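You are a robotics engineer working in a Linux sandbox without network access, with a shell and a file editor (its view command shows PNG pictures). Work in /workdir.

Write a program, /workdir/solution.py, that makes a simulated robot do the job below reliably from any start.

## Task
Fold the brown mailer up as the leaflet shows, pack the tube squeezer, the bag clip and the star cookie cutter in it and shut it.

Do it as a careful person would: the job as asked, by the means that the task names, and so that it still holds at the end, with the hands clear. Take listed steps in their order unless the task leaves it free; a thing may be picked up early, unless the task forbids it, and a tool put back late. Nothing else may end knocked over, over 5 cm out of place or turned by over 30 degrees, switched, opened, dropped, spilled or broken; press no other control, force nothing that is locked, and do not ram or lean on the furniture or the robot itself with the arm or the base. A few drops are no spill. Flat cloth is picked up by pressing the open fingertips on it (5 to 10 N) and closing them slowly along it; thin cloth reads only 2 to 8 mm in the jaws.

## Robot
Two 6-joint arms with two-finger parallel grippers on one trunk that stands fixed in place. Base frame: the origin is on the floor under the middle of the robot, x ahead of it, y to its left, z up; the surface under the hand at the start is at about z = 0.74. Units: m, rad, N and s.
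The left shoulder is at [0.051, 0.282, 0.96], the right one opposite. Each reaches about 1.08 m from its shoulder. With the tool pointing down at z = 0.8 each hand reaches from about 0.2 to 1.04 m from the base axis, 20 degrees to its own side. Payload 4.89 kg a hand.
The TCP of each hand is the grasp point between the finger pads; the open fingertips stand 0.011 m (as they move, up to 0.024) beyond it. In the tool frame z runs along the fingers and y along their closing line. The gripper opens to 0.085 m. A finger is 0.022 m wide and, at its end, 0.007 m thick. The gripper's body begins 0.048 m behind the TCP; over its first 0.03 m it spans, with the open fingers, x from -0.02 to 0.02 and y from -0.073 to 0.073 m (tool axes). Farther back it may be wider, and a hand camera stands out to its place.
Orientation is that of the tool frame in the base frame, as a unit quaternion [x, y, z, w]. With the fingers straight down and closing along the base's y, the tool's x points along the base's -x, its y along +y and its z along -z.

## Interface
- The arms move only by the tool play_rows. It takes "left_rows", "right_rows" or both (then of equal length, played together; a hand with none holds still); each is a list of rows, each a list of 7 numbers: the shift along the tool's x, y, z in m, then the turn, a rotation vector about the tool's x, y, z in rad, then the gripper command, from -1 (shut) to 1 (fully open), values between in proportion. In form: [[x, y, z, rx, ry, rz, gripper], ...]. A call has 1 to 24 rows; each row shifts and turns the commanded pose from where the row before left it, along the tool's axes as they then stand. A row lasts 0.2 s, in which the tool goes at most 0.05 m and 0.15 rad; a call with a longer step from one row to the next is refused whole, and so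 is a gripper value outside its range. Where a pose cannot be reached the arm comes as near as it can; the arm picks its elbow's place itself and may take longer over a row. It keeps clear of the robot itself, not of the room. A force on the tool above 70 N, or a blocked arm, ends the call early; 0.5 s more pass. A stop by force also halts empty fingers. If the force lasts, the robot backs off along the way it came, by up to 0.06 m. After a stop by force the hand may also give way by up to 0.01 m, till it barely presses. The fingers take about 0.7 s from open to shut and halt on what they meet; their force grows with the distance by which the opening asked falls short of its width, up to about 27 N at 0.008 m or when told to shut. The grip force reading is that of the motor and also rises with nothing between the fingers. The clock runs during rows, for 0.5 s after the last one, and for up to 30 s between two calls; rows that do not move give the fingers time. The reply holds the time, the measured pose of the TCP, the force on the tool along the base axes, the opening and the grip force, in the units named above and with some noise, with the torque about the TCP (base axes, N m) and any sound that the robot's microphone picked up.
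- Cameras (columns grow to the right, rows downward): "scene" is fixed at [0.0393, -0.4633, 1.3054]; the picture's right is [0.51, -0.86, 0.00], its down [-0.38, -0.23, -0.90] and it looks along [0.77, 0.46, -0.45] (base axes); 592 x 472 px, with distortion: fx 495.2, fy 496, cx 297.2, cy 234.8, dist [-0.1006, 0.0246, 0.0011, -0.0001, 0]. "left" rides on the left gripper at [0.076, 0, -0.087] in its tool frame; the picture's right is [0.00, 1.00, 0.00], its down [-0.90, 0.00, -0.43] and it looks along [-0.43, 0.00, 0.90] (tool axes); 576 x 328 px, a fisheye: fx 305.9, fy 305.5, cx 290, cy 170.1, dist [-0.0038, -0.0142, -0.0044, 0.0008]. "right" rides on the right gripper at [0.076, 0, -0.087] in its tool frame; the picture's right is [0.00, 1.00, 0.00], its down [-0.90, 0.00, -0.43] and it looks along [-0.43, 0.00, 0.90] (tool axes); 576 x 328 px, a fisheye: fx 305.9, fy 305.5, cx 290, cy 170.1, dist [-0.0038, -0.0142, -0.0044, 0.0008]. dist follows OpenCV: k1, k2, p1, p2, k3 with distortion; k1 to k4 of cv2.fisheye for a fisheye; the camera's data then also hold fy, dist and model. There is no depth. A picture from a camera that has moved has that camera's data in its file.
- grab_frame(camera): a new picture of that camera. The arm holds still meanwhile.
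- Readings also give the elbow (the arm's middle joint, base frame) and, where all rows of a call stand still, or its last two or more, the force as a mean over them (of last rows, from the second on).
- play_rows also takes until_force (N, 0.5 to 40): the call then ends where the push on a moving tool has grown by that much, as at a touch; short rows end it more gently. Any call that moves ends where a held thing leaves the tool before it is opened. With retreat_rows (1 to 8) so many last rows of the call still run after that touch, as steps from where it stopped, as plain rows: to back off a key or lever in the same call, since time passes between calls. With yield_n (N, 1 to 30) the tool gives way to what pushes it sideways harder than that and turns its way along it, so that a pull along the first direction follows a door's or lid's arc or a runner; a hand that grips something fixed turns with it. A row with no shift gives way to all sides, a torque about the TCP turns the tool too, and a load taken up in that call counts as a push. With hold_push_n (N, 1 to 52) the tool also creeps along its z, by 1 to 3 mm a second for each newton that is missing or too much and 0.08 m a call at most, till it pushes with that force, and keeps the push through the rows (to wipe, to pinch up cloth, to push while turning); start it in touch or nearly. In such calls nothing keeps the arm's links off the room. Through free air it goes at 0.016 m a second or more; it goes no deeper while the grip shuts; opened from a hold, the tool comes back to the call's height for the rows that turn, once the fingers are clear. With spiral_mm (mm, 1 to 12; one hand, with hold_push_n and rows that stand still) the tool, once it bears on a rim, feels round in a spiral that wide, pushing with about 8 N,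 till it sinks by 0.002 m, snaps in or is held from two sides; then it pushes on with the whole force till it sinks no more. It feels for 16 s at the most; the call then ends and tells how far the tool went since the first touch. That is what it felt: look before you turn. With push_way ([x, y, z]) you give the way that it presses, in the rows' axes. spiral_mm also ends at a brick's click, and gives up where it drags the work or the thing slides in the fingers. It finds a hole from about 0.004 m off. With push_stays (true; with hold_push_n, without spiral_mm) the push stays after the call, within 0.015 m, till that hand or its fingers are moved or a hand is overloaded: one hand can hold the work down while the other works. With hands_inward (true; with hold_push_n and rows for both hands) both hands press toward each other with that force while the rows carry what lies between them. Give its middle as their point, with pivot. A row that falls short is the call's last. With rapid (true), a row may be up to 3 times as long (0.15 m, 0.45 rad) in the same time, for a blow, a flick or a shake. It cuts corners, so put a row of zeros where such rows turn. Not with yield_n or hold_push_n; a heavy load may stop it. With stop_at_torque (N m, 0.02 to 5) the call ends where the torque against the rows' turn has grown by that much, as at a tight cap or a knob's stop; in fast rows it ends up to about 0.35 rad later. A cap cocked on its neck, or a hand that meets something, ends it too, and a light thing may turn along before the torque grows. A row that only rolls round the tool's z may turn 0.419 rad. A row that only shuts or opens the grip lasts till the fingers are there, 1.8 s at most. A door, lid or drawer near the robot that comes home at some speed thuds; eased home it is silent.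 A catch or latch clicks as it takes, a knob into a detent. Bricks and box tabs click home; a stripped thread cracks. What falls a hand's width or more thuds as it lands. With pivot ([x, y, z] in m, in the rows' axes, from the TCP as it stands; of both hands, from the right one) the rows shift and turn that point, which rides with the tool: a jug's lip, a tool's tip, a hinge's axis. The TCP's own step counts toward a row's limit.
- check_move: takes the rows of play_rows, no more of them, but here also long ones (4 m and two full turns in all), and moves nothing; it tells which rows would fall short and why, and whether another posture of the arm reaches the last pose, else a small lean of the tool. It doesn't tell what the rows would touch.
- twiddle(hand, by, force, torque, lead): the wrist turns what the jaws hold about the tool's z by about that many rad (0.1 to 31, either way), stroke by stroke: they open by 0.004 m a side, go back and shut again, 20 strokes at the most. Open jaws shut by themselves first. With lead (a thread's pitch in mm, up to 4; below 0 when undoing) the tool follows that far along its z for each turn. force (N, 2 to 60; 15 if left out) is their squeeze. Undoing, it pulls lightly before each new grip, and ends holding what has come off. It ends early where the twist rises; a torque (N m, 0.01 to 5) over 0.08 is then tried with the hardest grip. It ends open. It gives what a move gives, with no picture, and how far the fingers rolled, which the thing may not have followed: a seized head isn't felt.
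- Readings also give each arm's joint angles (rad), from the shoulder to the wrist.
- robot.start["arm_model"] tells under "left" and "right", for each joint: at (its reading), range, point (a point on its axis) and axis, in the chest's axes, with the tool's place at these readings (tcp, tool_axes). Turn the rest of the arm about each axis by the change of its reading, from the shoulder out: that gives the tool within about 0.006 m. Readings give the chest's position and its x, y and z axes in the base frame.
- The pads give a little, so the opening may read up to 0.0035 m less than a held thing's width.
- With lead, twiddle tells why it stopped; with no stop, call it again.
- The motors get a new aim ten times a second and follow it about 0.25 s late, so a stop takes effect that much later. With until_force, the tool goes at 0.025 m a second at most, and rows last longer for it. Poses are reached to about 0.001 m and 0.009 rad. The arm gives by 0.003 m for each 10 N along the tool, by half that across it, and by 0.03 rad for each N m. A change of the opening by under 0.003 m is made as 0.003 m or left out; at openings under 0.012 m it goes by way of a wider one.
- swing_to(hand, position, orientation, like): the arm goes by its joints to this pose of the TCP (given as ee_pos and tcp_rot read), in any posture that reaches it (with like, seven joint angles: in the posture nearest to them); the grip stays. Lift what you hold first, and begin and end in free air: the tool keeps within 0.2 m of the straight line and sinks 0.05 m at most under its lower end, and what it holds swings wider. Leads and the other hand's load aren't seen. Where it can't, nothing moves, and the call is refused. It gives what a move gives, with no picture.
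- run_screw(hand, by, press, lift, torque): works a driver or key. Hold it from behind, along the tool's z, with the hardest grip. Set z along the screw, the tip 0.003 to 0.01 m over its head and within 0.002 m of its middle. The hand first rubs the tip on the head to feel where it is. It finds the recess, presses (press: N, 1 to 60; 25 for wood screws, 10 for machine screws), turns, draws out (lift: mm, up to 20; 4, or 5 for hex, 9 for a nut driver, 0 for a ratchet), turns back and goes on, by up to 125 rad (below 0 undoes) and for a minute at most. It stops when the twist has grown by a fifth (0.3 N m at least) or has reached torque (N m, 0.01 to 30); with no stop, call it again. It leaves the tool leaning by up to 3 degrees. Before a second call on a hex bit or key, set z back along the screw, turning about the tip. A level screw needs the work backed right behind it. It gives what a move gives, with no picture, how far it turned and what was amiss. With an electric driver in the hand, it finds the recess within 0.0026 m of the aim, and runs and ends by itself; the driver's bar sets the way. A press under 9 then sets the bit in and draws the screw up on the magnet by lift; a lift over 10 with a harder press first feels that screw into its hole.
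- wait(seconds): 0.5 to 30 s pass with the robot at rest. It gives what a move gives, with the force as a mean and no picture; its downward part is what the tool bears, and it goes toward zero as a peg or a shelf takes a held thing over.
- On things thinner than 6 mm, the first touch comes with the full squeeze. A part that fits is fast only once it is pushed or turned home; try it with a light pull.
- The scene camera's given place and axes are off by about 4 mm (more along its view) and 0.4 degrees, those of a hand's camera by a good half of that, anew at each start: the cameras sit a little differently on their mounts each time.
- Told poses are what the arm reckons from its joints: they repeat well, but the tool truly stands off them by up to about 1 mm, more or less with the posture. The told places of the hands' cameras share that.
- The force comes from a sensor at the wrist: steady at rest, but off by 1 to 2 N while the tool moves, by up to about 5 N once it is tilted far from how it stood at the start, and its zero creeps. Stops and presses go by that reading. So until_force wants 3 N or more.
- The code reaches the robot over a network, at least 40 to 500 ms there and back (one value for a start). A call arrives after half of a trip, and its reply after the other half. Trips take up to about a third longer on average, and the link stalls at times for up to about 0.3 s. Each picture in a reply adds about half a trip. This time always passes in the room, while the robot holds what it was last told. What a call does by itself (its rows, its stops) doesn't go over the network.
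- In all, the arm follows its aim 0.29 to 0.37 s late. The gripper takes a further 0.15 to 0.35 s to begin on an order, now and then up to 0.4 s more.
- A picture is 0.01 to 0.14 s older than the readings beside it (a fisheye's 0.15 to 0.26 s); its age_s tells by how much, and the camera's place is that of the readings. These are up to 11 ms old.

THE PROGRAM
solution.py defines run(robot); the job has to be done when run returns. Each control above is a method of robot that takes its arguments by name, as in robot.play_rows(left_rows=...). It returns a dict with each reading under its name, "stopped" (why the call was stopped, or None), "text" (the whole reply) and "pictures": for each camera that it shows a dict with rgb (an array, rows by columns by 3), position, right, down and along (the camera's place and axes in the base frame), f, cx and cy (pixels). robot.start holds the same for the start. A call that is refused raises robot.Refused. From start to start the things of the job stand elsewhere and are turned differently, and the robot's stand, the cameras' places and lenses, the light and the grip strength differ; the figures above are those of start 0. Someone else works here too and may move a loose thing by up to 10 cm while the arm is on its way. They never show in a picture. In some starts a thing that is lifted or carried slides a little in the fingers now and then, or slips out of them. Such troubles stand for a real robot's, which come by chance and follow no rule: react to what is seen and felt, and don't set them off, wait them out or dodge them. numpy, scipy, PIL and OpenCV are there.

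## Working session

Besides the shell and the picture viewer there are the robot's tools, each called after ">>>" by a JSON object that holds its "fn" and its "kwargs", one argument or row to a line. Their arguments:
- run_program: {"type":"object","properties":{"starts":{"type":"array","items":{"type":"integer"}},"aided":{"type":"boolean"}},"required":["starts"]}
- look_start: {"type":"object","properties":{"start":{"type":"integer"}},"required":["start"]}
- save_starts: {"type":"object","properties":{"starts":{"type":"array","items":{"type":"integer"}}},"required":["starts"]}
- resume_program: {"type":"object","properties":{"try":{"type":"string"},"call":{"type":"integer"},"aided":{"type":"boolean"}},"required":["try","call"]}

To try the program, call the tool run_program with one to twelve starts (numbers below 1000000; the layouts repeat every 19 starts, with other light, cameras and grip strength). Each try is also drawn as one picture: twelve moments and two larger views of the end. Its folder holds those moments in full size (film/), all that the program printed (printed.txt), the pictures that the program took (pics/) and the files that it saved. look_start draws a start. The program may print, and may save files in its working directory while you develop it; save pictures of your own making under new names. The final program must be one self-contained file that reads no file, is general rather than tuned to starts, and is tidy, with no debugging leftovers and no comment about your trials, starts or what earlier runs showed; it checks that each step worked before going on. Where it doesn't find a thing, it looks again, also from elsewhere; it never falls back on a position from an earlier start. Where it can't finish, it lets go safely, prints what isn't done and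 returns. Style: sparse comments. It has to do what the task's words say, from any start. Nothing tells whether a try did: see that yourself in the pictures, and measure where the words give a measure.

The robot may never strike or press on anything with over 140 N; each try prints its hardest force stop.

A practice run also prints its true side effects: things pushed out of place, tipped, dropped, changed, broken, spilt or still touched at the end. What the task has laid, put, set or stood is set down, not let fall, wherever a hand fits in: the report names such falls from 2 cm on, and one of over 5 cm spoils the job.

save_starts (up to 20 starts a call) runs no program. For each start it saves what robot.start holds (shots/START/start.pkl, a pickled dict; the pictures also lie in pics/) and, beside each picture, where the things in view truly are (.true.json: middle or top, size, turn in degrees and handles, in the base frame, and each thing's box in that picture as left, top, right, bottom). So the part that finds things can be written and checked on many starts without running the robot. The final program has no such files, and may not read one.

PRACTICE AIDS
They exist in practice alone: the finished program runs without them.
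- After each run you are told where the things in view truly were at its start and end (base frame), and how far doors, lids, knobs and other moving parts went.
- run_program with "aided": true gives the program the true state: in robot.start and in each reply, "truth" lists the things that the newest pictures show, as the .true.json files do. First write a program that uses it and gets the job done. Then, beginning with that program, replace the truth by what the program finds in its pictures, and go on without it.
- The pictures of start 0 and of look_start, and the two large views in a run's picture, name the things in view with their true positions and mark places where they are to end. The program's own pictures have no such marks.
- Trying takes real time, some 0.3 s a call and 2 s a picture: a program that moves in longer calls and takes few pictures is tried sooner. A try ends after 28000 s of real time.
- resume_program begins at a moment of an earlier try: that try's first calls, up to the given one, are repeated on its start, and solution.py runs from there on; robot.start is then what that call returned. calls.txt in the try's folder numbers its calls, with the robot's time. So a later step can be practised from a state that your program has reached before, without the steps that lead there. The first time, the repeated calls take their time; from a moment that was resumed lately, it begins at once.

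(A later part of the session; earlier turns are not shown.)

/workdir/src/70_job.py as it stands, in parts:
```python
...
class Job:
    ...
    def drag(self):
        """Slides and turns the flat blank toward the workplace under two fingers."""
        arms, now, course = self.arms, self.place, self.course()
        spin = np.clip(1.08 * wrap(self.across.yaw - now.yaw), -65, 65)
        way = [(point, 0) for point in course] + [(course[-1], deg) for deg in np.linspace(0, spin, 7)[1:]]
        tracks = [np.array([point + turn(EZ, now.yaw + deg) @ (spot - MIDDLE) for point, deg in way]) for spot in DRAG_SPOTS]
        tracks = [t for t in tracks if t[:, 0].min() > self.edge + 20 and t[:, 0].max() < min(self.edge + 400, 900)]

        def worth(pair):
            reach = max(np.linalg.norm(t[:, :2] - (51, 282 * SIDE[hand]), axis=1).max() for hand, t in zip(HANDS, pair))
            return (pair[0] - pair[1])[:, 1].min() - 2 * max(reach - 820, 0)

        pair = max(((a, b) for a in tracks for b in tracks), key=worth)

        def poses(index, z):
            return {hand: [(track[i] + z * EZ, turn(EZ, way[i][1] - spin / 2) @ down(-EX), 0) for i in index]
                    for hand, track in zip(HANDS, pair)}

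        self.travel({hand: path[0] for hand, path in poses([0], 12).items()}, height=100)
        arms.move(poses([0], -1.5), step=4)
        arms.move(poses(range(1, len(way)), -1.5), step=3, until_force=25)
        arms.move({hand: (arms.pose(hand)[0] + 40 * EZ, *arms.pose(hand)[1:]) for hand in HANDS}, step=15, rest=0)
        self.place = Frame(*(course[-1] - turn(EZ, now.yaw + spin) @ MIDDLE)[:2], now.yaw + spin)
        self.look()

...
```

```bash
cd /workdir; sed -i 's/-1.5), step=3, until_force=25)/-1.5), step=3)/' src/70_job.py; for s in 19 20 21 22 23 28 29 30 32 35 36 37; do f=runs/043_start$s/log.txt; echo -n "$s: "; for p in "drag:970" "scoop:[0-9]*<raise_front" "scoop:[0-9]*<lift_lid" "raise_back:" "turn_ear:" "stroke_ear:" "scoop:[0-9]*<raise_side" "roll_side:59[0-9]" "fold_wing:[0-9]*<" "fold_flap:" "lower_lid:" "carry:" "grasp:877" "push_aside:11[0-9]*<"; do echo -n "${p%%:*}=$(grep -c " $p" $f) "; done; echo; done; grep "lt=\|rt=" runs/043_start19/log.txt | tail -22 | cut -c1-150
```

```text
19: drag=2 scoop=2 scoop=2 raise_back=5 turn_ear=16 stroke_ear=6 scoop=4 roll_side=0 fold_wing=6 fold_flap=5 lower_lid=4 carry=4 grasp=6 push_aside=6 
20: drag=2 scoop=2 scoop=2 raise_back=5 turn_ear=16 stroke_ear=6 scoop=4 roll_side=0 fold_wing=6 fold_flap=5 lower_lid=8 carry=4 grasp=5 push_aside=6 
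21: drag=2 scoop=2 scoop=2 raise_back=5 turn_ear=16 stroke_ear=6 scoop=4 roll_side=0 fold_wing=6 fold_flap=5 lower_lid=4 carry=4 grasp=6 push_aside=6 
22: drag=2 scoop=2 scoop=2 raise_back=5 turn_ear=16 stroke_ear=6 scoop=4 roll_side=0 fold_wing=6 fold_flap=5 lower_lid=4 carry=4 grasp=5 push_aside=6 
23: drag=2 scoop=2 scoop=2 raise_back=5 turn_ear=16 stroke_ear=6 scoop=4 roll_side=0 fold_wing=6 fold_flap=5 lower_lid=4 carry=4 grasp=6 push_aside=6 
28: drag=4 scoop=2 scoop=2 raise_back=5 turn_ear=16 stroke_ear=6 scoop=4 roll_side=0 fold_wing=6 fold_flap=5 lower_lid=4 carry=4 grasp=7 push_aside=6 
29: drag=2 scoop=2 scoop=2 raise_back=5 turn_ear=16 stroke_ear=6 scoop=4 roll_side=0 fold_wing=6 fold_flap=5 lower_lid=4 carry=4 grasp=5 push_aside=6 
30: drag=2 scoop=2 scoop=2 raise_back=5 turn_ear=16 stroke_ear=6 scoop=4 roll_side=0 fold_wing=6 fold_flap=5 lower_lid=4 carry=4 grasp=5 push_aside=6 
32: drag=3 scoop=2 scoop=2 raise_back=5 turn_ear=16 stroke_ear=6 scoop=4 roll_side=0 fold_wing=6 fold_flap=5 lower_lid=4 carry=4 grasp=5 push_aside=6 
35: drag=2 scoop=2 scoop=2 raise_back=5 turn_ear=16 stroke_ear=6 scoop=4 roll_side=0 fold_wing=6 fold_flap=5 lower_lid=4 carry=4 grasp=5 push_aside=6 
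36: drag=1 scoop=2 scoop=2 raise_back=5 turn_ear=16 stroke_ear=6 scoop=4 roll_side=0 fold_wing=6 fold_flap=5 lower_lid=4 carry=4 grasp=6 push_aside=6 
37: drag=1 scoop=2 scoop=2 raise_back=5 turn_ear=16 stroke_ear=6 scoop=4 roll_side=0 fold_wing=6 fold_flap=5 lower_lid=4 carry=4 grasp=6 push_aside=6 
257 545s roll_side:613<fold_side l[-90.2  20.7  17. ] F[ 1 -1 32] w9 lt=67 li=113
258 547s roll_side:613<fold_side l[-90.2  20.7  16.6] F[ 1 -1 37] w9 lt=70 li=110
259 548s roll_side:613<fold_side l[-90.   20.7  15.8] F[ 0  1 44] w10 lt=73 li=108
260 550s roll_side:613<fold_side l[-90.3  20.5  14.4] F[ 1 -1 48] w10 lt=79 li=101
261 551s roll_side:613<fold_side l[-90.1  20.4  13.9] F[-2 -3 53] w10 front=88 back=82 lt=85 li=95
262 554s roll_side:614<fold_side l[-90.2  19.3  20.3] F[0 0 0] w30 back=88 lt=87 li=92
LOOK 265 v034 ok miss[0.008, 0.008, 0.009] cpu0.4 at[667.2 122. ]-89.3 err[1.  1.2]0.7 back=88/88 front=89/88 li=96/92 lo=89/90 lt=84/87? lid=-41/-42
289 598s prise:470<raise_side r[212.6   0.2  47.2] F[5 1 4] w60 rt=13 ri=37
291 603s prise:472<raise_side r[240.9  -0.4   5.3] F[0 1 0] w60 rt=1 ri=18
294 612s scoop:485<raise_side r[103.7  -0.8 100.9] F[1 0 0] w60 ro=67 rt=12 ri=42
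295 615s raise_side:581<fold_side r[56.5 -0.7 65.3] F[1 1 3] w61 rbe=90 ro=90 rt=52 ri=58
297 622s raise_side:583<fold_side r[138.9  -1.   94.4] F[-1  1 -1] w60 rbe=86 ro=50 rt=28 ri=32
LOOK 300 v037 ok miss[0.007, 0.026, 0.04, 0.009] cpu0.3 at[665.8 120.8]-89.6 err[2.2 1.8]0.4 lid=-42/-42 ri=42/32 ro=51/50 rt=18/28?
304 639s roll_side:606<fold_side r[83.6 20.2 31.3] F[-16   2   9] w22 rbe=89 ro=89 rt=94 ri=68
305 641s roll_side:610<fold_side r[85.6 20.2 31.9] F[-12   1  10] w18 rt=82 ri=86
307 644s roll_side:613<fold_side r[85.8 20.4 30. ] F[-7 -1 36] w18 rt=80
309 647s roll_side:613<fold_side r[88.7 19.7 16.2] F[-4 -1 20] w10 hold[ 0 -1  3] rt=69 ri=109
310 648s roll_side:613<fold_side r[89.  19.7 15.8] F[ 0 -1 26] w10 rt=72
311 650s roll_side:613<fold_side r[89.3 19.8 13.7] F[-1 -2 27] w10 rt=90 ri=91
312 651s roll_side:613<fold_side r[89.3 19.7 13.3] F[ 0 -2 32] w10 rt=93 ri=88
313 654s roll_side:614<fold_side r[89.7 19.5 19.9] F[ 0  1 -1] w30 rt=94 ri=85
LOOK 316 v038 ok miss[0.01, 0.01, 0.008] cpu0.2 at[666.8 121.2]-89.1 err[0.8 1.8]-0.1 lid=-41/-42 ri=70/85 ro=89/90 rt=33/94?
```

```bash
cd /workdir; ls; wc -l src/*; cat b.sh mk.sh; cat src/10_rig.py
```

```text
__pycache__
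b.sh
mk.sh
old
pics
runs
shots
solution.py
src
start0
w
  192 src/10_rig.py
   68 src/20_model.py
  133 src/30_sight.py
  286 src/40_fold.py
  548 src/70_job.py
  107 src/80_debug.py
 1334 total
#!/bin/bash
cd /workdir; ./mk.sh src/10_rig.py src/20_model.py src/30_sight.py src/40_fold.py src/70_job.py src/80_debug.py "$@"
#!/bin/bash
cd /workdir; cat "$@" > solution.py; python3 -m py_compile solution.py && echo built
"""Folds the brown mailer, packs three things in it and shuts it.

Lengths are in mm, with z = 0 on the table top; angles are in degrees.
The mailer's frame lies in the middle of its base, with x along the base and y toward the lid.
"""
import re

import cv2
import numpy as np
from scipy.spatial.transform import Rotation

HANDS = ("left", "right")
OTHER = {"left": "right", "right": "left"}
SIDE = {"left": 1, "right": -1}
EX, EY, EZ = np.eye(3)
TABLE = 740 * EZ
OPEN = 85.0


class Failed(Exception):
    pass


def vec(*v):
    return np.array(v, float)


def unit(v):
    return np.asarray(v, float) / np.linalg.norm(v)


def sin(deg):
    return np.sin(np.radians(deg))


def cos(deg):
    return np.cos(np.radians(deg))


def wrap(deg, span=360):
    return (deg + span / 2) % span - span / 2


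def turn(axis, deg):
    return Rotation.from_rotvec(np.radians(deg) * np.asarray(axis, float)).as_matrix()


def aim(way, camera):
    """Tool axes with the fingers along `way` and the hand camera on the side of `camera`."""
    z = unit(way)
    x = unit(camera - z * (camera @ z))
    return np.column_stack([x, np.cross(z, x), z])


def down(camera, deg=0):
    """Fingers down, the wrist leaning by `deg` toward the camera's side."""
    return turn(np.cross(EZ, unit(camera)), deg) @ aim(-EZ, camera)


def finger_length(width):
    """How far the fingertips stand beyond the TCP at this opening."""
    return np.sqrt(57.5 ** 2 - (width / 2 - 5.5) ** 2) - 33


class Frame:
    """A place on the table top."""

    def __init__(self, x, y, yaw):
        self.origin, self.yaw, self.axes = vec(x, y, 0), wrap(yaw), turn(EZ, yaw)

    def out(self, p):
        return np.asarray(p, float) @ self.axes.T + self.origin

    def into(self, p):
        return (np.asarray(p, float) - self.origin) @ self.axes

    def near(self, other, gap, deg):
        return np.linalg.norm(self.origin - other.origin) < gap and abs(wrap(self.yaw - other.yaw)) < deg


ROOM = Frame(0, 0, 0)


class Arms:
    """Moves the fingertips through poses (point, axes, opening) that are given in `frame`."""

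    def __init__(self, robot):
        self.robot, self.last, self.frame = robot, robot.start, ROOM
        self.goal = {h: self.measured(h) for h in HANDS}
        self.width = {h: self.opening(h) for h in HANDS}
        self.heard, self.carrier = "", None

    def opening(self, hand):
        return min(1000 * self.last[hand + "_gripper_width"], OPEN)

    def measured(self, hand):
        tcp = 1000 * vec(*self.last[hand + "_ee_pos"]) - TABLE
        return tcp, Rotation.from_quat(self.last[hand + "_tcp_rot"]).as_matrix()

    def pose(self, hand):
        tcp, axes = self.goal[hand]
        tip = tcp + axes[:, 2] * finger_length(self.width[hand])
        return self.frame.into(tip), self.frame.axes.T @ axes, self.width[hand]

    def tip(self, hand):
        tcp, axes = self.measured(hand)
        return self.frame.into(tcp + axes[:, 2] * finger_length(self.opening(hand)))

    def force(self, hand):
        return vec(*self.last.get(hand + "_mean force", self.last[hand + "_contact_force"])) @ self.frame.axes

    def _state(self, hand, point, axes, width):
        """A pose as numbers to interpolate: point, lean, roll (within the wrist's range) and opening."""
        axes = self.frame.axes @ axes
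        lean = Rotation.align_vectors([axes[:, 2]], [-EZ])[0]
        x = -lean.inv().apply(axes[:, 0])
        middle = -20 * SIDE[hand]
        roll = middle + wrap(np.degrees(np.arctan2(x[1], x[0])) - middle)
        return vec(*point, *lean.as_rotvec()[:2], np.radians(roll), width)

    def _steps(self, states, step):
        """Cuts the legs between the states into steps that fit in a row."""
        steps = {h: [self._state(h, *self.pose(h))] for h in states}
        for i in range(max(map(len, states.values()))):
            legs = {h: (steps[h][-1], s[min(i, len(s) - 1)] - steps[h][-1]) for h, s in states.items()}
            count = 1
            for _, d in legs.values():
                angle = np.linalg.norm(d[3:5]) + abs(d[5])
                count = max(count, (np.linalg.norm(d[:3]) + 24 * angle) / step, angle / 0.14, abs(d[6]) / 20)
            count = int(np.ceil(count - 1e-6))
            for hand, (begin, d) in legs.items():
                steps[hand] += [begin + d * k / count for k in range(1, count + 1)]
        return {h: s[1:] for h, s in steps.items()}

    def _row(self, hand, state):
        axes = Rotation.from_rotvec([*state[3:5], 0]).as_matrix() @ turn(EZ, np.degrees(state[5])) @ down(-EX)
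        tcp = self.frame.out(state[:3]) - axes[:, 2] * finger_length(state[6])
        old_tcp, old_axes = self.goal[hand]
        self.goal[hand], self.width[hand] = (tcp, axes), state[6]
        spin = Rotation.from_matrix(old_axes.T @ axes).as_rotvec()
        grip = np.clip(2 * state[6] / OPEN - 1, -1, 1)
        return [float(x) for x in (*((tcp - old_tcp) @ old_axes / 1000), *spin, grip)]

    def move(self, paths, step=40, rest=2, free=False, **options):
        """Plays a pose or a list of poses for each hand, then rests. Returns why it ended early, or None.

        `free` says that the hands end in free air, where the commanded pose can be taken from the readings."""
        states = {h: [self._state(h, *pose) for pose in (p if isinstance(p, list) else [p])] for h, p in paths.items()}
        states = {h: s + s[-1:] * rest for h, s in self._steps(states, step).items()}
        while left := len(next(iter(states.values()))):
            count = left if left <= 24 else min(24, left - 4)
            rows = {h + "_rows": [self._row(h, state) for state in s[:count]] for h, s in states.items()}
            self.take(self.robot.play_rows(**rows, **options))
            why = self.last["stopped"]
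            for hand in states:
                off = np.linalg.norm(self.measured(hand)[0] - self.goal[hand][0])
                if why or off > 4 + np.linalg.norm(self.force(hand)) or free and count == left:
                    self.goal[hand] = self.measured(hand)
            if why and (self.carrier or "left the tool" not in why):
                return why
            if why:
                count = min(int(re.search(r"row (\d+)", self.last["text"])[1]), left - 1)
            states = {h: s[count:] for h, s in states.items()}
            if count < left:
                states = self._steps(states, 45)
        return None

    def take(self, reply):
        self.last = reply
        self.heard += reply["text"]

    def shift(self, hand, by, width=None, **options):
        point, axes, now = self.pose(hand)
        return self.move({hand: (point + by, axes, now if width is None else width)}, **options)

    def wait(self, seconds):
        self.take(self.robot.wait(seconds=seconds))

    def bulk(self, hand, arm):
        """Balls (middle, radius) that cover a hand's fingers and, with `arm`, the rest of it up to the elbow."""
        tcp, axes = self.measured(hand)
        half = self.opening(hand) / 2
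        balls = [(0, s * y, back, radius) for s in (1, -1) for y, back, radius in (
            (half + 4, 6, 14), (half + 4, 18, 14), (half + 4, 30, 14), (half + 12, 48, 21), (24 + half / 2, 64, 24),
            (45 + half / 4, 80, 24), (12, 72, 24))]
        if arm:
            balls += [(76, 0, 120, 40), (0, 0, 105, 55), (0, 0, 150, 60), (0, 0, 200, 70), (0, 0, 275, 150)]
        balls = [(tcp + axes @ (x, y, finger_length(2 * half) - back), radius) for x, y, back, radius in balls]
        if arm:
            elbow = 1000 * vec(*self.last[hand + "_elbow"]) - TABLE
            balls += [(point, 120) for point in np.linspace(balls[-1][0], elbow, 5)]
        return balls
```

```bash
cd /workdir; cat src/20_model.py src/30_sight.py
```

```text
CARD = 3.0
MAILER = "brown mailer"
SQUEEZER, CLIP, STAR = THINGS = "tube squeezer", "bag clip", "star cookie cutter"
WIDTH = {SQUEEZER: 34, CLIP: 20, STAR: 48}
LENGTH = {SQUEEZER: 72, CLIP: 86, STAR: 53}
REPEAT = {SQUEEZER: 180, CLIP: 180, STAR: 72}


def mailer_panels():
    """Each panel of the blank: its parent, a point on its crease, the way it lies from there, and its outline."""
    def whole(half):
        return half + [(-x, y) for x, y in half[::-1]]

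    panels = {
        "base": (None, None, None, whole([(93.4, -51.5), (93.4, 51.5)])),
        "front": ("base", (0, -51.5), -EY, whole([(90, -51.5), (90, -114.4)])),
        "back": ("base", (0, 51.5), EY, whole([(90, 51.5), (90, 114.3)])),
        "lid": ("back", (0, 114.3), EY, whole([(82.2, 114.3), (82.2, 214)])),
        "flap": ("lid", (0, 214), EY, whole([(77, 214), (77, 251), (74.3, 261), (67, 268.3), (57, 271)])),
    }
    ear = [(90, 54.5), (136, 54.5), (136, 96), (115, 110), (90, 111)]
    for hand in HANDS:
        s = -SIDE[hand]
        for name, parent, outline in [
            ("front ear", "front", [(x, -y) for x, y in ear]),
            ("back ear", "back", ear),
            ("wing", "lid", [(82.2, 115), (97, 118), (109, 125), (122, 140), (135.4, 160),
                             (135.4, 190), (82.2, 207)]),
            ("outer", "base", [(93.4, -52.5), (156.4, -52.5), (156.4, 52.5), (93.4, 52.5)]),
            ("top", hand + " outer", [(156.4, -52.5), (163.1, -52.5), (163.1, 52.5), (156.4, 52.5)]),
            ("inner", hand + " top", [(163.1, -49), (223.4, -45.5), (223.4, 45.5), (163.1, 49)]),
        ]:
            panels[f"{hand} {name}"] = parent, (s * outline[0][0], 0), s * EX, [(s * x, y) for x, y in outline]
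    return panels


PANELS = mailer_panels()


def prism(outline, low, high):
    return np.array([(x, y, z) for z in (low, high) for x, y in outline], float)


def mailer_solids(angles):
    """The corners of each panel with the creases bent by `angles`."""
    moves, solids = {}, []
    for name, (parent, crease, way, outline) in PANELS.items():
        spin, shift = moves.get(parent, (np.eye(3), np.zeros(3)))
        if angles.get(name):
            bend, point = turn(np.cross(way, EZ), angles[name]), vec(*crease, CARD / 2)
            spin, shift = spin @ bend, shift + spin @ (point - bend @ point)
        moves[name] = spin, shift
        solids.append(prism(outline, 0, CARD) @ spin.T + shift)
    return solids


def thing_solids(thing, low):
    """Convex parts of a thing that is gripped along y."""
    if thing == STAR:
        def corner(radius, deg):
            return radius * sin(deg), radius * cos(deg)
        outlines = [[(0, 0), corner(16, d - 36), corner(28, d), corner(16, d + 36)] for d in range(0, 360, 72)]
    else:
        x, y = LENGTH[thing] / 2, WIDTH[thing] / 2
        outlines = [[(a * (x - c), b * (y - 3 + c)) for a in (1, -1) for b in (1, -1) for c in (0, 3)]]
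    return [prism(outline, low, low + 16) for outline in outlines]


class View:
    """A hand camera's picture, as masks of the things' colours that can be laid out on the table top."""

    def __init__(self, hand, picture, balls, edge):
        self.hand, self.picture, self.balls, self.edge = hand, picture, balls, edge
        self.eye = 1000 * vec(*picture["position"]) - TABLE
        self.axes = np.column_stack([picture[k] for k in ("right", "down", "along")])
        rows, columns = np.indices(picture["rgb"].shape[:2])
        x, y = (columns - picture["cx"]) / picture["f"], (rows - picture["cy"]) / picture["fy"]
        slant = np.hypot(x, y)
        rays = np.dstack([x * np.sinc(slant / np.pi), y * np.sinc(slant / np.pi), np.cos(slant)]) @ self.axes.T
        clear = (rays[..., 2] < -0.2) & (slant < 1.02)
        for middle, radius in balls:
            distance = np.linalg.norm(middle - self.eye)
            clear &= rays @ unit(middle - self.eye) < np.sqrt(1 - min(radius / distance, 0.5) ** 2)

        red, green, blue = np.moveaxis(np.log(cv2.GaussianBlur(picture["rgb"].astype("f4"), (0, 0), 0.7) + 8), 2, 0)
        light, warm, lush = (red + green + blue) / 3, red - blue, green - (red + blue) / 2
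        ground = self.eye - rays * self.eye[2] / np.minimum(rays[..., 2:], -0.2)
        table = clear & (ground[..., 0] > edge) & (ground[..., 0] < edge + 600) & (np.abs(ground[..., 1]) < 650)
        grey = table & (np.abs(warm) < 0.35) & (np.abs(lush) < 0.1)
        if grey.sum() > 500:
            grey &= warm < np.percentile(warm[grey], 40)
            light, warm, lush = (layer - np.median(layer[grey]) for layer in (light, warm, lush))
        card = cv2.erode((table & (warm > 0.18)).astype("u1"), np.ones((5, 5))) > 0
        tone = min(np.percentile(warm[card], 25), 0.36) if card.any() else 0.36

        def ramp(layer, low, high):
            return np.clip((layer - low) / (high - low), 0, 1)

        pink = ramp(-lush, 0.05, 0.13) * ramp(warm + 0.4 * lush, -0.1, 0)
        self.masks = {SQUEEZER: ramp(-warm, 0.3, 0.8), CLIP: ramp(lush - 0.15 * np.abs(warm), 0.18, 0.42),
                      STAR: pink.copy(), MAILER: ramp(warm / tone, 0.45, 0.9)}
        rims = cv2.findContours((pink > 0.5).astype("u1"), cv2.RETR_EXTERNAL, cv2.CHAIN_APPROX_SIMPLE)[0]
        self.masks[STAR] = np.maximum(pink, cv2.drawContours(np.zeros_like(pink), rims, -1, 1, -1))
        coloured = cv2.dilate(sum(self.masks[thing] for thing in THINGS), np.ones((5, 5))) > 0.5
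        self.known = {what: (clear & ~coloured if what == MAILER else clear).astype("f4") for what in self.masks}
        self.shade = np.dstack([light, warm, clear.astype("f4")])

    def lay_out(self, image, corner, shape, pitch):
        """The image as it falls on the table, in cells of `pitch`; columns run along x and rows along y."""
        rows, columns = np.indices(shape)
        ground = np.dstack([corner[0] + pitch * columns, corner[1] + pitch * rows, np.zeros(shape)])
        x, y, z = np.moveaxis((ground - self.eye) @ self.axes, 2, 0)
        p, off = self.picture, np.hypot(x, y) + 1e-9
        slant = np.minimum(np.arctan2(off, z), 1.3)
        scale = slant * np.polyval([*p["dist"][::-1], 1], slant ** 2) / off
        return cv2.remap(image, (p["cx"] + p["f"] * scale * x).astype("f4"), (p["cy"] + p["fy"] * scale * y).astype("f4"),
                         cv2.INTER_LINEAR)

    def evidence(self, what, corner, shape, pitch):
        seen, known = (self.lay_out(image[what], corner, shape, pitch) for image in (self.masks, self.known))
        return seen, known * (corner[0] + pitch * np.arange(shape[1], dtype="f4") > self.edge + 4)

    def cast(self, solids, mount):
        """Where the solids' corners seem to fall on the table, with the camera `mount` (mm, degrees) off its place."""
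        eye, spin = self.eye + self.axes @ mount[:3], turn(self.axes @ mount[3:], 1)
        rays = [(solid - eye) @ spin for solid in solids]
        return [self.eye[:2] - ray[:, :2] * self.eye[2] / np.minimum(ray[:, 2:], -40) for ray in rays]


def draw(shadows, corner, shape, pitch):
    image = np.zeros((2 * shape[0], 2 * shape[1]), "u1")
    for points in shadows:
        hull = cv2.convexHull(np.round(((points - corner) * 2 / pitch + 0.5) * 16).astype("i4"))
        cv2.fillConvexPoly(image, hull, 255, cv2.LINE_8, 4)
    return cv2.resize(image, shape[::-1], interpolation=cv2.INTER_AREA).astype("f4") / 255


def fit(views, what, model, guess, doubt, pitches=(4, 2, 1)):
    """Adjusts numbers from `guess` till the outline of the solids that `model` makes of them covers `what`.

    Returns the numbers and the share of the outlined and the coloured area on which the two disagree."""
    numbers, doubt = vec(*guess), vec(*doubt)
    for pitch in pitches:
        solids, mounts = model(numbers)
        patches = []
        for view in views:
            points = np.clip(np.vstack(view.cast(solids, mounts[view.hand])), view.eye[:2] - 650, view.eye[:2] + 650)
            corner = points.min(0) - 10 * pitch
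            shape = tuple(((points.max(0) - corner) / pitch + 11).astype(int)[::-1])
            patches.append((view, (corner, shape, pitch), *view.evidence(what, corner, shape, pitch)))

        def misfit(numbers):
            solids, mounts = model(numbers)
            return np.concatenate([
                cv2.GaussianBlur((draw(view.cast(solids, mounts[view.hand]), *grid) - seen) * known, (0, 0), 1.5).ravel()
                for view, grid, seen, known in patches])

        weight, nudges = 0.4 * pitch ** 2, pitch * np.clip(doubt / 20, 0.25, 1.5)
        for _ in range(8):
            slopes = np.array([(misfit(numbers + d) - misfit(numbers - d)) / (2 * d.sum()) for d in np.diag(nudges)], "f4")
            change = np.linalg.solve(weight * slopes @ slopes.T + np.diag(doubt ** -2),
                                     weight * slopes @ misfit(numbers) + (numbers - guess) / doubt ** 2)
            numbers -= change
            if np.abs(change / nudges).max() < 0.3:
                break
    area = sum((seen * known).sum() for _, _, seen, known in patches)
    return numbers, np.abs(misfit(numbers)).sum() / (area + 1) if area * pitch ** 2 > 400 else 1.0


def search(views, what, solids, near, pitch, yaws):
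    """The place on the table where the solids' outline covers most of `what`, allowing for parallax as at `near`."""
    corner, shape = vec(100, -1000), (2000 // pitch, 1300 // pitch)
    half = int(1.3 * np.linalg.norm(np.vstack(solids)[:, :2], axis=1).max() / pitch) + 4
    votes = [(2 * seen - 1) * known for seen, known in (view.evidence(what, corner, shape, pitch) for view in views)]
    best = -np.inf, None
    for yaw in yaws:
        placed = [Frame(*near[:2], yaw).out(solid) for solid in solids]
        score = 0
        for view, vote in zip(views, votes):
            stamp = draw(view.cast(placed, np.zeros(6)), near[:2] - half * pitch, (2 * half + 1,) * 2, pitch)
            stamp = 1.5 * stamp - 0.5 * cv2.dilate(stamp, np.ones((5, 5)))
            score = score + cv2.filter2D(vote, -1, stamp, borderType=cv2.BORDER_CONSTANT)
        _, top, _, cell = cv2.minMaxLoc(score)
        if top > best[0]:
            best = top, Frame(*(corner + pitch * vec(*cell)), yaw)
    return best[1]


def table_edge(views):
    """The x of the table's front edge: the line along y on which all views show a step in colour."""
    corner, shape, pitch = vec(250, -600), (600, 220), 2
    steps = []
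    for view in views:
        plan = view.lay_out(view.shade, corner, shape, pitch)
        step = np.abs(plan[:, 4:, :2] - plan[:, :-4, :2]) @ (1, 3)
        steps.append(np.where(np.minimum(plan[:, 4:, 2], plan[:, :-4, 2]) > 0.99, np.minimum(step, 0.3), np.nan))
    steps = np.vstack(steps)
    score = np.nansum(steps, 0) / (np.isfinite(steps).sum(0) + 200)
    return corner[0] + pitch * (2 + np.argmax(score))
```

```bash
cd /workdir; cat src/40_fold.py
```

```text
class Crease:
    """A level fold line through `point`, whose panel lies flat along `out` and bows by `bow` when it is lifted."""

    def __init__(self, point, out, length, bow=0):
        self.point, self.out, self.length, self.bow = vec(*point), vec(*out), length, bow

    def along(self, deg):
        return cos(deg) * self.out + sin(deg) * EZ

    def edge(self, deg):
        return self.point + self.length * self.along(deg)

    def pusher(self, corner, tilt, width):
        """The pose that puts the lower edge of the fingers' inward side at `corner`."""
        outward = self.along(-tilt)
        return corner + 11 * outward, aim(-self.along(90 - tilt), outward), width

    def behind(self, edge, deg, tilt, depth, width):
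        """Fingers behind a panel that ends at `edge` and points along `deg`, reaching `depth` past that end."""
        corner = edge - CARD / 2 * self.along(deg + 90) - depth * self.along(max(deg, 90 - tilt))
        return self.pusher(corner, tilt, width)


LID = Crease((0, 51.5, 64.3), EY, 99.7)


def outward(hand):
    """The mailer's side that a hand works on."""
    return -SIDE[hand] * EX


def press(arms, hand, point, axes, push):
    """Presses on a point with shut fingers."""
    arms.move({hand: [(point + 90 * EZ, axes, 0), (point + 6 * EZ, axes, 0)]}, free=True)
    arms.shift(hand, (0.25 * push[2] - 5) * EZ, step=4)
    return bear(arms, hand, push)


def bear(arms, hand, push):
    """Moves a hand that is in touch till it pushes with the force `push`; tells whether it does."""
    for _ in range(5):
        missing = push + arms.force(hand)
        if np.abs(missing).max() < 4.5:
            break
        arms.shift(hand, np.clip(0.35 * missing, -5, 5), step=3)
    return abs(missing[2]) < 10


def prise(arms, hand, crease, width, arm, ajar):
    """Bends a flat panel's last `arm` mm up by friction on its edge, far enough for them to stay ajar."""
    def at(r, z):
        return crease.pusher(crease.point * (1, 1, 0) + r * crease.out + z * EZ, 0, width)

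    def lifted(deg):
        edge = crease.point + (crease.length - arm) * crease.out + (arm + r - crease.length) * crease.along(deg)
        return crease.behind(edge, deg, 0, -z, width)

    r, z = crease.length + 8, 0.5
    arms.move({hand: [at(r, 70), at(r, 5)]}, free=True)
    zero = arms.force(hand)
    while z > -3.5 and (arms.force(hand) - zero)[2] < 1.8:
        z -= 0.7
        arms.move({hand: at(r, z)})
    r, felt = crease.length + 2, 0
    while felt < 9:
        r -= np.clip((10.5 - felt) / 3.5, 0.6, 1.5)
        if r < crease.length - 10:
            arms.move({hand: at(crease.length + 8, 5)}, step=10)
            return
        arms.move({hand: at(r, z)}, step=2)
        felt = (arms.force(hand) - zero) @ crease.out
    found = (arms.tip(hand) - crease.point) @ crease.out - 11 - crease.length
    r -= found
    crease.point += found * crease.out
    arms.move({hand: [lifted(deg) for deg in ajar * np.linspace(0, 1, 21)[1:] ** 1.5]})
    arms.wait(2)
    arms.move({hand: [lifted(0.8 * ajar), at(r + 10, 0.6 * arm * sin(ajar)), at(r + 10, 5)]}, step=10)


def scoop(arms, hand, crease, width, tilts, depth, top):
    """Gets under a panel that is ajar and lifts it to `top`. Returns the fingers' pose for each of its angles."""
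    def pose(deg):
        edge = crease.point + (crease.length - crease.bow) * crease.along(deg)
        tilt = np.interp(deg, *tilts) * np.clip((crease.length * sin(min(deg, 90)) - 15) / 14, 0, 1)
        return crease.behind(edge, deg, tilt, np.interp(deg + tilt, [55, 85], [10, depth]), width)

    begin = np.degrees(15 / crease.length)
    arms.move({hand: pose(begin)}, step=4)
    angles = [*(begin + (30 - begin) * np.linspace(0, 1, 15)[1:] ** 2), *range(33, 52, 3), *range(55, top + 1, 5)]
    arms.move({hand: [pose(deg) for deg in angles]})
    return pose


def raise_front(arms):
    front = Crease((0, -51.5, 1.5), -EY, 62.5, 0.7)
    prise(arms, "right", front, OPEN, 62.5, 36)
    pose = scoop(arms, "right", front, OPEN, ([90, 150], [30, 12]), 12, 150)
    arms.wait(7)
    arms.move({"right": [pose(deg) for deg in np.linspace(150, 64, 9)]}, rest=0)
    arms.shift("right", vec(0, -30, 40), rest=0)


def lift_lid(arms):
    """Lifts the lid and the back wall off the table, so that a wing can be gripped."""
    back = Crease((0, 51.5, 1.5), EY, 219.5, 3)
    prise(arms, "left", back, 76, 156.7, 30)
    pose = scoop(arms, "left", back, 76, ([0], [36]), 22, 80)
    arms.wait(4)
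    arms.move({"left": [pose(deg) for deg in np.linspace(80, 40, 8)]}, rest=0)
    arms.shift("left", 60 * EY, free=True)


def raise_back(arms, back, lid):
    """Steers the lid by its wing, which overbends the back wall and bends the lid back out of the way."""
    def wing(back, lid, width, away=0, above=0):
        way = LID.along(back + lid)
        axes = aim(-cos(15) * way + sin(15) * EX, -EX)
        return vec(-106, 51.5, 1.5 + above) + 62.8 * LID.along(back) + 50 * way - away * axes[:, 2], axes, width

    first = max(back, 38), back + lid - max(back, 38)
    arms.move({"left": [wing(*first, OPEN, 110, 90), wing(*first, OPEN, 110), wing(*first, OPEN)]}, step=25, free=True)
    arms.move({"left": wing(*first, 0)}, rest=4)
    last = first
    if arms.opening("left") > 1.2:
        knots = [first] + [k for k in ((60, -12), (100, -45), (130, -68), (150, -80)) if k[0] > first[0] + 10]
        arms.move({"left": [wing(*k, 0) for a, b in zip(knots, knots[1:]) for k in np.linspace(a, b, 6)[1:]]}, step=12)
        arms.wait(7)
        last = 88, -46
        arms.move({"left": [wing(*k, 0) for k in np.linspace(knots[-1], last, 7)]}, step=15)
    arms.move({"left": [wing(*last, 50), wing(*last, 50, 90)]}, free=True)


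def carry(arms, to):
    """Slides the tray to a place by its front wall."""
    now, axes = arms.frame, down(-EX)
    arms.move({"right": [(vec(0, -56, 130), axes, 40), (vec(0, -56, 34), axes, 40)]}, step=30, rest=0, free=True)
    arms.move({"right": (vec(0, -53, 32), axes, 0)}, rest=4)
    if arms.opening("right") > 1.2:
        ends = (*now.origin[:2], now.yaw), (*to.origin[:2], now.yaw + wrap(to.yaw - now.yaw))
        places = [Frame(*place) for place in np.linspace(*ends, 10)]
        arms.move({"right": [(now.into(p.out((0, -51.5, 32))), now.axes.T @ p.axes @ axes, 0) for p in places]}, step=20)
        arms.frame = to
    arms.move({"right": (vec(0, -54, 34), axes, 36)}, rest=3)


def turn_ear(arms, hand, end):
    """Overbends the ear of the front (`end` = -1) or back (1) wall, so that it springs back to square."""
    out = outward(hand)

    def pose(deg, clear=0, radius=36, z=22):
        along, normal = cos(deg) * out - sin(deg) * end * EY, sin(deg) * out + cos(deg) * end * EY
        gap = CARD / 2 + np.abs(normal) @ (11, 7.5, 0) + clear
        axes = turn(EX, np.interp(deg, [0, 40], [0, 18]) * (end > 0)) @ down(out, np.interp(deg, [40, 90], [30, 12]))
        return 90 * out + vec(0, 51.5 * end, z) + radius * along + gap * normal, axes, 0

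    arms.move({hand: [pose(0, 27, 85, 120), pose(0, 27, 85)]}, rest=0)
    arms.move({hand: pose(0, 27)}, step=25, free=True)
    arms.move({hand: [pose(deg) for deg in range(0, 161, 10)]}, step=12)
    arms.wait(5)
    arms.move({hand: [pose(deg) for deg in range(150, 69, -20)] + [pose(70, 60)]}, step=20, free=True)


def stroke_ear(arms, hand, end):
    """Draws a wall upright by the top of its ear."""
    out = outward(hand)

    def pose(y, z):
        return 91 * out + vec(0, y * end, z), down(out, 5), 0

    arms.move({hand: [pose(25, 95), pose(44, 70)]}, free=True)
    arms.move({hand: [pose(44, 60.5), pose(24, 58)]}, step=5)
    arms.shift(hand, 35 * EZ, free=True)


def raise_side(arms, hand):
    """Lifts a side panel against the ears and bends its inner wall over them."""
    out = outward(hand)
    side = Crease(93.4 * out + 1.5 * EZ, out, 129.6, 4.5)

    def over(deg):
        edge = side.point + 63 * EZ + 66.7 * side.along(deg)
        return side.behind(edge, deg, np.interp(deg, [90, 170], [32, 10]), 20, 60)

    prise(arms, hand, side, 60, 64, 50)
    pose = scoop(arms, hand, side, 60, ([0], [32]), 20, 90)
    arms.move({hand: [over(deg) for deg in range(100, 181, 10)]})
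    arms.wait(4)
    arms.move({hand: [over(deg) for deg in (160, 140, 120)] + [pose(deg) for deg in (85, 70)]}, step=25, rest=0)
    arms.shift(hand, 50 * out + 20 * EZ, free=True)


def roll_side(arms, hand, wall, fold):
    """Squeezes the side's two walls together between the fingers and presses the tab home with the palm."""
    out = outward(hand)
    side = Crease(93.4 * out + 1.5 * EZ, out, 63)

    def pose(wall, fold, clear=0):
        lean = np.interp(fold, [90, 180], [40, 0])
        across, normal = side.along(-lean), side.along(wall + fold - 90)
        tip = side.edge(wall) + 6.7 * side.along(wall + min(fold - 20, 90))
        tip += np.interp(fold, [100, 180], [30, 46]) * side.along(wall + fold)
        tip += (CARD / 2 + 7.5 * max(across @ normal, 0) + clear) * normal
        width = (94.9 - tip @ out) / cos(lean) if wall >= 90 else 52
        axes = turn(np.cross(EZ, out), lean) @ down(-EY, 36)
        return tip + width / 2 * across + 6.5 * side.along(90 - lean) + 20 * EY, axes, width

    upright = max(90, fold + 5)
    arms.move({hand: [pose(wall, fold, 70), pose(wall, fold, 10)]}, step=25, free=True)
    knots = [*np.linspace((wall, fold), (90, upright), 6)[1:], *np.linspace((90, upright), (90, 180), 10)[1:]]
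    arms.heard = ""
    if arms.move({hand: [pose(*k) for k in knots]}, step=10, until_force=26):
        arms.shift(hand, 90 * EZ, step=15, free=True)
        return False
    point, axes, _ = pose(90, 180)
    arms.move({hand: (point, axes, 8)}, rest=3)
    arms.shift(hand, -12 * EZ, step=3)
    while arms.force(hand)[2] < (30 if "click" in arms.heard else 58) and arms.pose(hand)[0][2] > -20:
        arms.shift(hand, -3 * EZ, step=2)
    arms.move({hand: (vec(*point[:2], 20), axes, 30)}, step=5, rest=3)
    arms.shift(hand, 90 * EZ, free=True)
    return "click" in arms.heard


def fold_wing(arms, hand, lid):
    """Overbends a wing of the lid that rises at `lid`, so that it springs back to a little past square."""
    out, up, inward = outward(hand), LID.along(lid), LID.along(lid + 90)

    def along(deg):
        return cos(deg) * out + sin(deg) * inward

    def pose(deg, clear=0, give=10):
        tilt = np.interp(deg, [0, 60, 160], [58, 35, 12])
        edge = LID.point + 82.2 * out + 31 * up + 44 * along(deg) + give * cos(deg) * inward
        depth = np.interp(deg + tilt, [60, 110], [18, 11])
        corner = edge + CARD / 2 * along(deg - 90) - depth * along(max(deg, 90 - tilt))
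        return corner + (11 + clear) * along(-tilt), aim(-cos(25) * along(90 - tilt) - sin(25) * up, along(-tilt)), 0

    point, axes, _ = pose(0, 12, 0)
    arms.move({hand: [(point + way, axes, 0) for way in (50 * out + 70 * EZ, 40 * out, 0)]}, step=25, free=True)
    arms.move({hand: [pose(deg) for deg in np.linspace(0, 166, 18)]}, step=10)
    arms.wait(5)
    arms.move({hand: [pose(deg) for deg in range(160, 79, -20)] + [pose(80, 50)]}, step=20, free=True)


def fold_flap(arms, lid, flap):
    """Grips the tuck flap and bends it over, so that it stays at some 65 degrees."""
    def pose(deg, width, radius=27):
        return LID.edge(lid) + radius * LID.along(deg) - 20 * EX, aim(-LID.along(deg), -EX), width

    first = max(82, lid + flap)
    point = pose(lid + flap, 0)[0] + np.interp(first - lid - flap, [0, 36], [0, 12]) * LID.along(first - 90)
    axes = pose(first, 0)[1]
    arms.move({"left": [(point + way, axes, 64) for way in (vec(-130, 0, 30), -80 * EX, 0)]}, step=25, free=True)
    arms.move({"left": pose(first, 0)}, rest=4, step=5)
    last = first
    if arms.opening("left") > 1.2:
        arms.move({"left": [pose(deg, 0) for deg in np.linspace(first, 160, 9)]}, step=10)
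        arms.wait(4)
        last = 115
        arms.move({"left": [pose(deg, 0) for deg in np.linspace(160, last, 9)]}, step=15)
    arms.move({"left": [pose(last, 40), pose(last, 40, 75)]}, free=True)


def lower_lid(arms, lid, flap):
    """Swings the lid down astride its corner: the near finger tucks the flap in, the far one bears on the lid."""
    axes = down(-EX)

    def pose(lid, flap, clear=0, above=0):
        near = LID.edge(lid) + 33 * LID.along(lid + flap) + (CARD / 2 + clear) * LID.along(lid + flap - 90)
        near += np.interp(lid + flap, [160, 180], [7, 0]) * EY
        width = 60
        if lid > 110:
            far = LID.point[1] + (near[2] - LID.point[2] + 1.5 / cos(lid)) * cos(lid) / sin(lid)
            width = np.clip(far - near[1], 20, 60)
        return near + vec(15, width / 2, above), axes, width

    course = (70, 76), (90, 84), (110, 96), (125, 108), (140, 113), (149, 113)
    knots = [(lid, flap + 3)] + [k for k in course if k[0] > lid + 10]
    arms.move({"left": [pose(*knots[0], 14, 34), pose(*knots[0], 14)]}, step=25, free=True)
    arms.move({"left": [pose(*k) for a, b in zip(knots, knots[1:]) for k in np.linspace(a, b, 5)[1:]]}, step=8)
    ends = (-40, 18, 78), (-48, 17, 73), (-57, 16, 70), (-57, 16, 62)
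    arms.move({"left": [(vec(15, (near + far) / 2, z), axes, far - near) for near, far, z in ends]}, step=3)
    arms.wait(2)
    arms.shift("left", 60 * EZ, step=15, free=True)
```

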